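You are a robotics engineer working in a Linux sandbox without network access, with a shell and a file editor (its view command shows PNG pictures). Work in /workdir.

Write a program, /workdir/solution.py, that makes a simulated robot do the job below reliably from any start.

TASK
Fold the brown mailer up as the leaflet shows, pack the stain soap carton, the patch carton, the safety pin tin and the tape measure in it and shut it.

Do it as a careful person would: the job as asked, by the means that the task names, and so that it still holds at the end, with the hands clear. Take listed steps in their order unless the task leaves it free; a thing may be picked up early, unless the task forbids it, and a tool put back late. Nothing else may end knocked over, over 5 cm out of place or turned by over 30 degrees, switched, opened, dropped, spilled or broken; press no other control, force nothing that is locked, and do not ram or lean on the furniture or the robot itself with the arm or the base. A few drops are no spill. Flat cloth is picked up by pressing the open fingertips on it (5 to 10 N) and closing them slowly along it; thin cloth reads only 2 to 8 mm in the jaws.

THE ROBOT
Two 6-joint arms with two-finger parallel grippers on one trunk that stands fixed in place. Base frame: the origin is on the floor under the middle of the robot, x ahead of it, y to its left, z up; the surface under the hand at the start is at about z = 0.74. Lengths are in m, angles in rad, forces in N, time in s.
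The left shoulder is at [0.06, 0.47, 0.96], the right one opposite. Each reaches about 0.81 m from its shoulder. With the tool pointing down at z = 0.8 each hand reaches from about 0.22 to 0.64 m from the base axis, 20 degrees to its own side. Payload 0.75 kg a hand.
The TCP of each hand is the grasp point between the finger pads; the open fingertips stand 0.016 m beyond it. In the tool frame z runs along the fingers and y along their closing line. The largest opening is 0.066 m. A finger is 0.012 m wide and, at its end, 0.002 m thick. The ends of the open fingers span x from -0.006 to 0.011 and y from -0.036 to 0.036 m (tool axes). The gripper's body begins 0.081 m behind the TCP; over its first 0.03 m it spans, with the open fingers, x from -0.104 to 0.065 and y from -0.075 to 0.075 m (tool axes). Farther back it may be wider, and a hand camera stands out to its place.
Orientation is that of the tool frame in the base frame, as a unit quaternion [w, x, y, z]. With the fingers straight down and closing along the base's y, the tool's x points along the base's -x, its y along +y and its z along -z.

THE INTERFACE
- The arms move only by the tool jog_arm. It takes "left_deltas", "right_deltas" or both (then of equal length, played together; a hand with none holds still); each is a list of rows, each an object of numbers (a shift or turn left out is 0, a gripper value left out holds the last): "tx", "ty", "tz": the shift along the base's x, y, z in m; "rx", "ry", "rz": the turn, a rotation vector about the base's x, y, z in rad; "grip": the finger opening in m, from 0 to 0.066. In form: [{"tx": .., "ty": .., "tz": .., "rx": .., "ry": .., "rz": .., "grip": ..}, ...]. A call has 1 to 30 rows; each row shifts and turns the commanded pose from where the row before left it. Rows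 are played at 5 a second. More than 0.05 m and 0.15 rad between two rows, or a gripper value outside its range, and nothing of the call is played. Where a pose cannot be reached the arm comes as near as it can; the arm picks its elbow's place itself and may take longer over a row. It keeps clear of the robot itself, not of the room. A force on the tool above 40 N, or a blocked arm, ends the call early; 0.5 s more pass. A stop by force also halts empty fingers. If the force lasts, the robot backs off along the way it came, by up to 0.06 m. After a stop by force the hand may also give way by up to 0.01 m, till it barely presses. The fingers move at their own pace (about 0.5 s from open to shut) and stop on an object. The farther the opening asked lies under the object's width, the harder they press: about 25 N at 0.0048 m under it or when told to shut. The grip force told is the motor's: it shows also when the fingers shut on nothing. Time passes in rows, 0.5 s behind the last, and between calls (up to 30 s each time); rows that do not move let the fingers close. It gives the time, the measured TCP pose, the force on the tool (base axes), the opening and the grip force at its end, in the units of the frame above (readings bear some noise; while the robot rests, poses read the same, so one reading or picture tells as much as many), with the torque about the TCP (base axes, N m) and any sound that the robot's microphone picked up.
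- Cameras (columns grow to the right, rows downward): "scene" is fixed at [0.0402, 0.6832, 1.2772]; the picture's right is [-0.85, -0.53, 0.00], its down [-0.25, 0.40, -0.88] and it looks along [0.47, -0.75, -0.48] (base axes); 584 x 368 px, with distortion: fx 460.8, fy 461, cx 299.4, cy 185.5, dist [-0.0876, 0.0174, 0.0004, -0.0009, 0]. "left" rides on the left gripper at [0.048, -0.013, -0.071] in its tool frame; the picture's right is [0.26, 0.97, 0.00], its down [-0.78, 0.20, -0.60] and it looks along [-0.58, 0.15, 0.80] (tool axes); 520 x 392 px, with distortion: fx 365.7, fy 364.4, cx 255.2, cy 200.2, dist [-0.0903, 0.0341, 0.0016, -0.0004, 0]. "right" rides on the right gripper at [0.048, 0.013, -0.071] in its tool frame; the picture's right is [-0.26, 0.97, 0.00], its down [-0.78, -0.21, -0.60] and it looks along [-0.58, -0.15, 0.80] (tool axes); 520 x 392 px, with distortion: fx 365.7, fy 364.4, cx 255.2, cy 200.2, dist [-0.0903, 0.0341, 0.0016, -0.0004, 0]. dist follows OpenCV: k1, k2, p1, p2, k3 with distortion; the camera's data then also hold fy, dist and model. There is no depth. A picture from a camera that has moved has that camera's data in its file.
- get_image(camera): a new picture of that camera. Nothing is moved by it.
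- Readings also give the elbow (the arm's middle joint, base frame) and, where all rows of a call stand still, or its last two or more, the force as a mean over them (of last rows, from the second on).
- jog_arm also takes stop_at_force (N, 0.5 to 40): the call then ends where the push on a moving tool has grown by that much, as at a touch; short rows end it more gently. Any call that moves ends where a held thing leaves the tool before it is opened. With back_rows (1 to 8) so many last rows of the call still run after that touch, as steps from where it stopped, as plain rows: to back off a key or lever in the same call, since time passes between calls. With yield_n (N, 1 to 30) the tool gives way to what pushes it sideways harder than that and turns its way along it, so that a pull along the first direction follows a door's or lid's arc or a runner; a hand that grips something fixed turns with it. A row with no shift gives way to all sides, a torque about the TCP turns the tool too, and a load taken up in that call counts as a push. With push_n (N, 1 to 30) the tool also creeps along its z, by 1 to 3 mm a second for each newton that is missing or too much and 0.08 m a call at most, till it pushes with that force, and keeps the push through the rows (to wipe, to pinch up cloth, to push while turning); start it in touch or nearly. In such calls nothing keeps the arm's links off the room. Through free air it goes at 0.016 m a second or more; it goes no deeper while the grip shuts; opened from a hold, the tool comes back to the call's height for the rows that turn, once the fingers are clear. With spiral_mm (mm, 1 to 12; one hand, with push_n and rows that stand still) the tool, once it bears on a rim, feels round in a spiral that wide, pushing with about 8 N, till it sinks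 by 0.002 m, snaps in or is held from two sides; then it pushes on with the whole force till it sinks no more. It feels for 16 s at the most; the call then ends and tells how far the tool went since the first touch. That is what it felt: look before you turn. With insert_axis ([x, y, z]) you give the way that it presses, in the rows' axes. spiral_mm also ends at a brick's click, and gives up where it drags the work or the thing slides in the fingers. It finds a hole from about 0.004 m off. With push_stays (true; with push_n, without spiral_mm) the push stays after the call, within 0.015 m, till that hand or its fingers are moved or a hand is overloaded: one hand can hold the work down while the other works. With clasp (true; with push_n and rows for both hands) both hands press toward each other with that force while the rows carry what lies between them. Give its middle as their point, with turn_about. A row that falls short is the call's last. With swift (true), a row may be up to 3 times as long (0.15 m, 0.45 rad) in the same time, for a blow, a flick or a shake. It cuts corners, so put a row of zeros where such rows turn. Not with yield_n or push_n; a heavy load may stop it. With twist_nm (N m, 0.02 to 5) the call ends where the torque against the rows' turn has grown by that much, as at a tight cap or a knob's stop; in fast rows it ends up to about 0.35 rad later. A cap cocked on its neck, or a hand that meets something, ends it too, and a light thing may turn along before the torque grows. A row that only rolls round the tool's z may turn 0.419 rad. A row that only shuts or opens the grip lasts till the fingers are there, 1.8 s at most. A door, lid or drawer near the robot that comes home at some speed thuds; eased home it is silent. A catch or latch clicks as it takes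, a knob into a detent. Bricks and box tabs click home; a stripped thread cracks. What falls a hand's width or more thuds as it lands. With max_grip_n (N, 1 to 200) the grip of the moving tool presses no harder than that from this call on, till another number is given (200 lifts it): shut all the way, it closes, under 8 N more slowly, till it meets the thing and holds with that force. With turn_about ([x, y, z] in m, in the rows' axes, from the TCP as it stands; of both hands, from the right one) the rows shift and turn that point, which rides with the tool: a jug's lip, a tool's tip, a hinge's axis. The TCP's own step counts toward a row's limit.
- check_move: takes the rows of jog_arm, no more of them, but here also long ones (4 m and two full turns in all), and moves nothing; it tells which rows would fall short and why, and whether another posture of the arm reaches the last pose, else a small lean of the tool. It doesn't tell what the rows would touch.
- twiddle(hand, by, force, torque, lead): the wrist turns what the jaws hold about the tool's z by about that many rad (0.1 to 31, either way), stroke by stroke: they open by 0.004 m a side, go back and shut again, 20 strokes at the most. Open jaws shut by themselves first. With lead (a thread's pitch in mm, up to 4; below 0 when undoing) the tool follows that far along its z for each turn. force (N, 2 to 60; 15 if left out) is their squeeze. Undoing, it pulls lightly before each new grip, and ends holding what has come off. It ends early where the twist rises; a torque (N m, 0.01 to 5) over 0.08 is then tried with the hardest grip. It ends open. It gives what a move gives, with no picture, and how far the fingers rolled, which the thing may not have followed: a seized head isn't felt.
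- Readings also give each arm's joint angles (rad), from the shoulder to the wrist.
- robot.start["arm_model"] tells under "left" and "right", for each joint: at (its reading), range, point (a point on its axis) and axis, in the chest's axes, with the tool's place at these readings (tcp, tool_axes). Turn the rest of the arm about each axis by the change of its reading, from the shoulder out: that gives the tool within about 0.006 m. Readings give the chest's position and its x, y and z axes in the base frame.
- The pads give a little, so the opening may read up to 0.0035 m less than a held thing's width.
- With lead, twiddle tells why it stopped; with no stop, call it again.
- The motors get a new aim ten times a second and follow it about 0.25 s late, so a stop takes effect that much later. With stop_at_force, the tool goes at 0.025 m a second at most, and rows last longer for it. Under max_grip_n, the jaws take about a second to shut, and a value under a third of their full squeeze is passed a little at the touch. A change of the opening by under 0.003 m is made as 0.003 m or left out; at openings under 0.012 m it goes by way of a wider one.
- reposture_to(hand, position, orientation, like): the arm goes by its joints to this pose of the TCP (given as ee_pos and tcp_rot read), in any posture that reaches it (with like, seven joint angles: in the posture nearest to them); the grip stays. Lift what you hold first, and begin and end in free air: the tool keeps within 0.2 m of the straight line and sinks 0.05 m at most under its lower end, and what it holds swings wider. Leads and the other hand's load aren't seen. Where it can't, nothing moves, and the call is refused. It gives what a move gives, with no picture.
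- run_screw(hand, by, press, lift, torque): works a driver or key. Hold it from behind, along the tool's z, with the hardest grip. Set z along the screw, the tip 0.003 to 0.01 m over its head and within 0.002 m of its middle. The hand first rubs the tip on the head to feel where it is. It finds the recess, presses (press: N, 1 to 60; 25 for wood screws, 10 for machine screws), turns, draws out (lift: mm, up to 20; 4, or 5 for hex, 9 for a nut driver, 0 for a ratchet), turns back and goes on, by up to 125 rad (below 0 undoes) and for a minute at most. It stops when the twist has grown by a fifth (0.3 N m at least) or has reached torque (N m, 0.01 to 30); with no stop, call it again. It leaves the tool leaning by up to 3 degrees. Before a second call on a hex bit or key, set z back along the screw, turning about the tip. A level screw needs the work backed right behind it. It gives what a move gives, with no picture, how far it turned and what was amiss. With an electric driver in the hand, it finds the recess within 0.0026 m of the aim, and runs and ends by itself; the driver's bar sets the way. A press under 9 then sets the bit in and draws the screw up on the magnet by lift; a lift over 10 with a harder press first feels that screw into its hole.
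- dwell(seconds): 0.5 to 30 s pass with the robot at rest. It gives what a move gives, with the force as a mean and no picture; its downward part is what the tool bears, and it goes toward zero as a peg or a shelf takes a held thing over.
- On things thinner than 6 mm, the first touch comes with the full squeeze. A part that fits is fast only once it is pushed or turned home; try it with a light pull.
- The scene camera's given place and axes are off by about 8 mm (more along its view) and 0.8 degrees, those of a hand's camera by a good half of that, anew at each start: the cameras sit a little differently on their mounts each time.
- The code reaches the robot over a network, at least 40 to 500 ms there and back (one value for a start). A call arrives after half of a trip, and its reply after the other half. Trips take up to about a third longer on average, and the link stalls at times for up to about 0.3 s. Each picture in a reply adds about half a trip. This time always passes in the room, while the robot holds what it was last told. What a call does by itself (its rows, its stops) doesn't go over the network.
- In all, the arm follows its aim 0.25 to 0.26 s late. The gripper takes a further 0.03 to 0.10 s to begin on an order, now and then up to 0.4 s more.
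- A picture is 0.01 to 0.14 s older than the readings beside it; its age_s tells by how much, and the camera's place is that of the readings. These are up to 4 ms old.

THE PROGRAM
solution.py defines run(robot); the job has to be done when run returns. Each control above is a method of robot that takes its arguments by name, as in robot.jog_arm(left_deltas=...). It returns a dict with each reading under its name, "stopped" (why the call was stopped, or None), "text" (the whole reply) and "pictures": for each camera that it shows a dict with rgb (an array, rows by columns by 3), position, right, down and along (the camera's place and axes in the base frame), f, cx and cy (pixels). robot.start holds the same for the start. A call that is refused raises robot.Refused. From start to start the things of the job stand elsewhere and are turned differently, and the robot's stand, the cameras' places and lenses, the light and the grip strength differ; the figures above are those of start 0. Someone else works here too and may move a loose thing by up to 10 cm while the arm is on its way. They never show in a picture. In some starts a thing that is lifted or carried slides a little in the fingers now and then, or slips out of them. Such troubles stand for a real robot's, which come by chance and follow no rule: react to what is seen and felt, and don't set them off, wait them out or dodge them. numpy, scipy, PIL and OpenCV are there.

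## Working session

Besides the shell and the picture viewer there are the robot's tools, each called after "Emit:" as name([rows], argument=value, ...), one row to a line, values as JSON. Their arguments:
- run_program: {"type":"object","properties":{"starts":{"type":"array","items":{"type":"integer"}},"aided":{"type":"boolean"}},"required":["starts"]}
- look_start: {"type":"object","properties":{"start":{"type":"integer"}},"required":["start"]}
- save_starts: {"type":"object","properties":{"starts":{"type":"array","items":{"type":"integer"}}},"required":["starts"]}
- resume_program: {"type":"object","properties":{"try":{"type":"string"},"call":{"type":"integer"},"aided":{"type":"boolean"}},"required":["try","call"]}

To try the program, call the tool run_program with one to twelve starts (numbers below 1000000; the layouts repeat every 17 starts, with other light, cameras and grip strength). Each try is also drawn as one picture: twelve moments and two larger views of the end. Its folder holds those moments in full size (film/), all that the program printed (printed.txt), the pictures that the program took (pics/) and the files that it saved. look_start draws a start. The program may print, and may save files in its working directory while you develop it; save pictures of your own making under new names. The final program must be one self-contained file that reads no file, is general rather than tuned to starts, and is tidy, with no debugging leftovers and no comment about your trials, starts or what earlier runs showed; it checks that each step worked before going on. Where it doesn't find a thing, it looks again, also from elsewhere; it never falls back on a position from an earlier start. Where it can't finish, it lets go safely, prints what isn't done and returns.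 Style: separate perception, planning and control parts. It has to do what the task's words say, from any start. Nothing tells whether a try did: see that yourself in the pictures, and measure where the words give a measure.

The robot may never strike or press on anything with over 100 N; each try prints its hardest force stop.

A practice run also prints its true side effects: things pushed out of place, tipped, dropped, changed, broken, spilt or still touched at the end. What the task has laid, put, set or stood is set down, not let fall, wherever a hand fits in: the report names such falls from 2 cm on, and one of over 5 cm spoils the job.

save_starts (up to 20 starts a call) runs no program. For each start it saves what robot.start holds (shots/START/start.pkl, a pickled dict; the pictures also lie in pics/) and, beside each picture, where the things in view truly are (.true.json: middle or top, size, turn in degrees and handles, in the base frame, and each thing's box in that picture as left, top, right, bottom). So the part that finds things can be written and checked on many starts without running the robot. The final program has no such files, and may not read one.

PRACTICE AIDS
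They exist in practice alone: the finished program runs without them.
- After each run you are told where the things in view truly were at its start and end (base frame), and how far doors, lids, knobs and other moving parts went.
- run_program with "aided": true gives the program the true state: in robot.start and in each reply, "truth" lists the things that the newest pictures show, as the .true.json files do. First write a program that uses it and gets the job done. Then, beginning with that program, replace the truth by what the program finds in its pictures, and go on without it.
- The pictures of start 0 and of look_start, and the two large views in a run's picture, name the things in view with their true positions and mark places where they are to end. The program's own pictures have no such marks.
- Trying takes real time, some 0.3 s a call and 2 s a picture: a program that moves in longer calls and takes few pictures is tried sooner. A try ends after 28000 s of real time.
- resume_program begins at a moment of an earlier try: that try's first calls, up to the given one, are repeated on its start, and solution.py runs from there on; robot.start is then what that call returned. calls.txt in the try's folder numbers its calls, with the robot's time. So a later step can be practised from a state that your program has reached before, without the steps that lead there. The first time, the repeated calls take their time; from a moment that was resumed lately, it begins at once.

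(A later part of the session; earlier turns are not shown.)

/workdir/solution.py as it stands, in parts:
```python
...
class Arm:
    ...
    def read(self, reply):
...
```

```bash
cd /workdir && cmp solution.py dev/bundle_090.py && echo same && cat runs/090_*/printed.txt | sort | uniq -c && python - <<'E'
import cv2,glob,numpy as np,sys,json
sys.path.insert(0,'/workdir')
import solution as s
T=[];U=[]
for d in sorted(glob.glob('runs/090_*')):
    F=sorted(glob.glob(d+'/pics/*.png')); cams=[f.split('_')[-1][:-4] for f in F]
    lone=[i for i,c in enumerate(cams) if c=='left' and cams[i-1]!='scene']
    i=lone[-1]
    # the look into the box after the last good was put in, and the first look of the shutting
    a=cv2.resize(cv2.imread(F[i]),(300,226),interpolation=cv2.INTER_AREA); b=cv2.resize(cv2.imread(F[i+3]),(300,226),interpolation=cv2.INTER_AREA); c=cv2.resize(cv2.imread(F[-3]),(300,190),interpolation=cv2.INTER_AREA)
    cv2.putText(a,d[-4:],(4,16),0,0.55,(0,0,255),2); T.append(np.vstack([a,b])); U.append(c)
cv2.imwrite('/tmp/inside.png',np.vstack([np.hstack(T[:5]),np.hstack(T[5:])])); cv2.imwrite('/tmp/ends.png',np.vstack([np.hstack(U[:5]),np.hstack(U[5:])]))
E
```

```text
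same
     10 The mailer is folded, packed and shut.
```

View /tmp/inside.png

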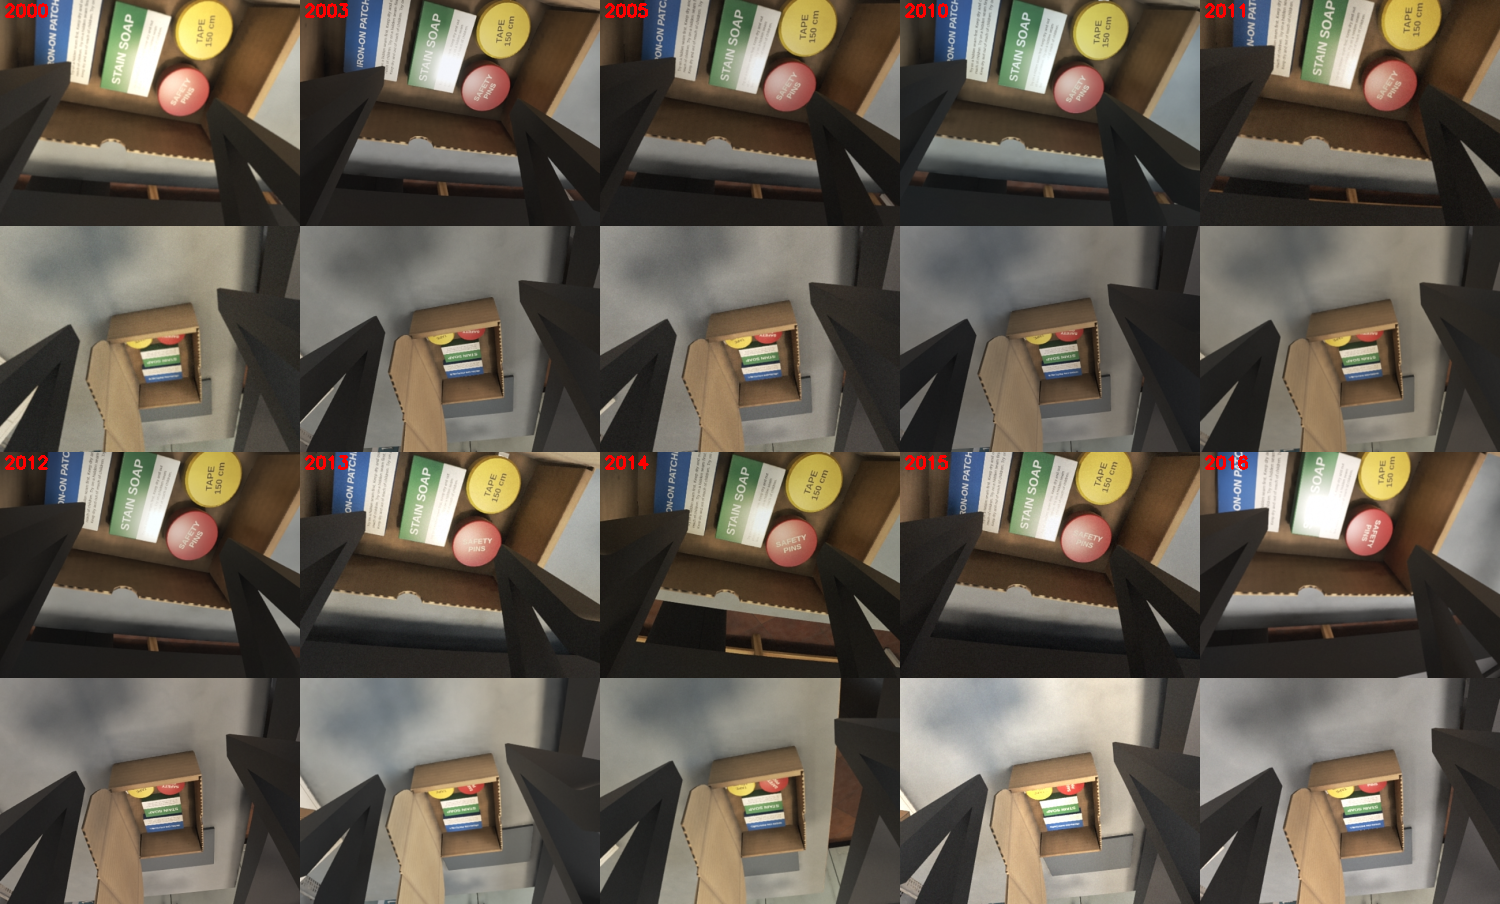

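View /tmp/ends.png

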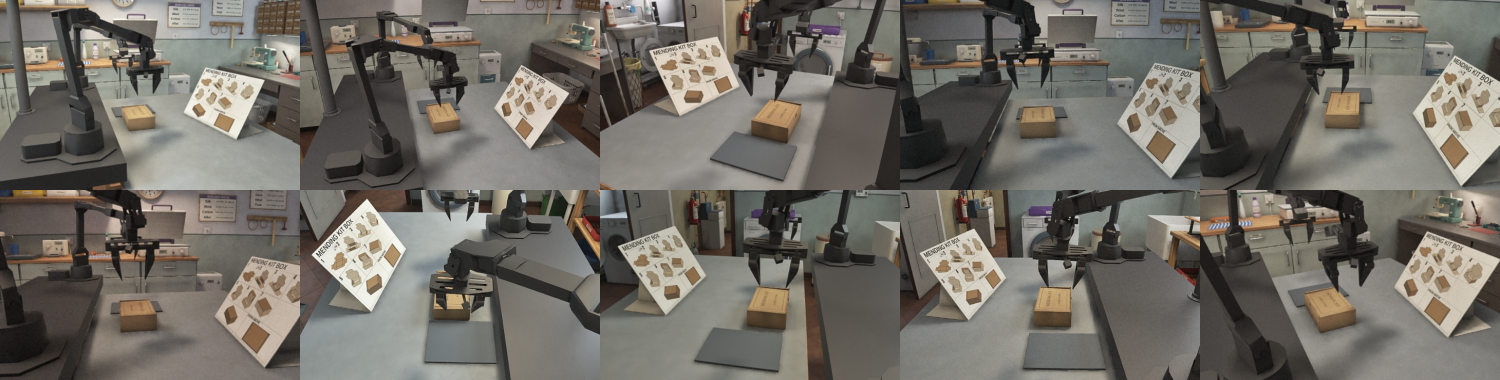

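```bash
cd /workdir && cmp solution.py dev/bundle_090.py && echo same && python -c "import ast;ast.parse(open('solution.py').read());print('parses')" && wc -l solution.py && grep -nE "open\(|pickle|np\.load|imread|imwrite|truth" solution.py | head
```

```text
same
parses
1870 solution.py
```

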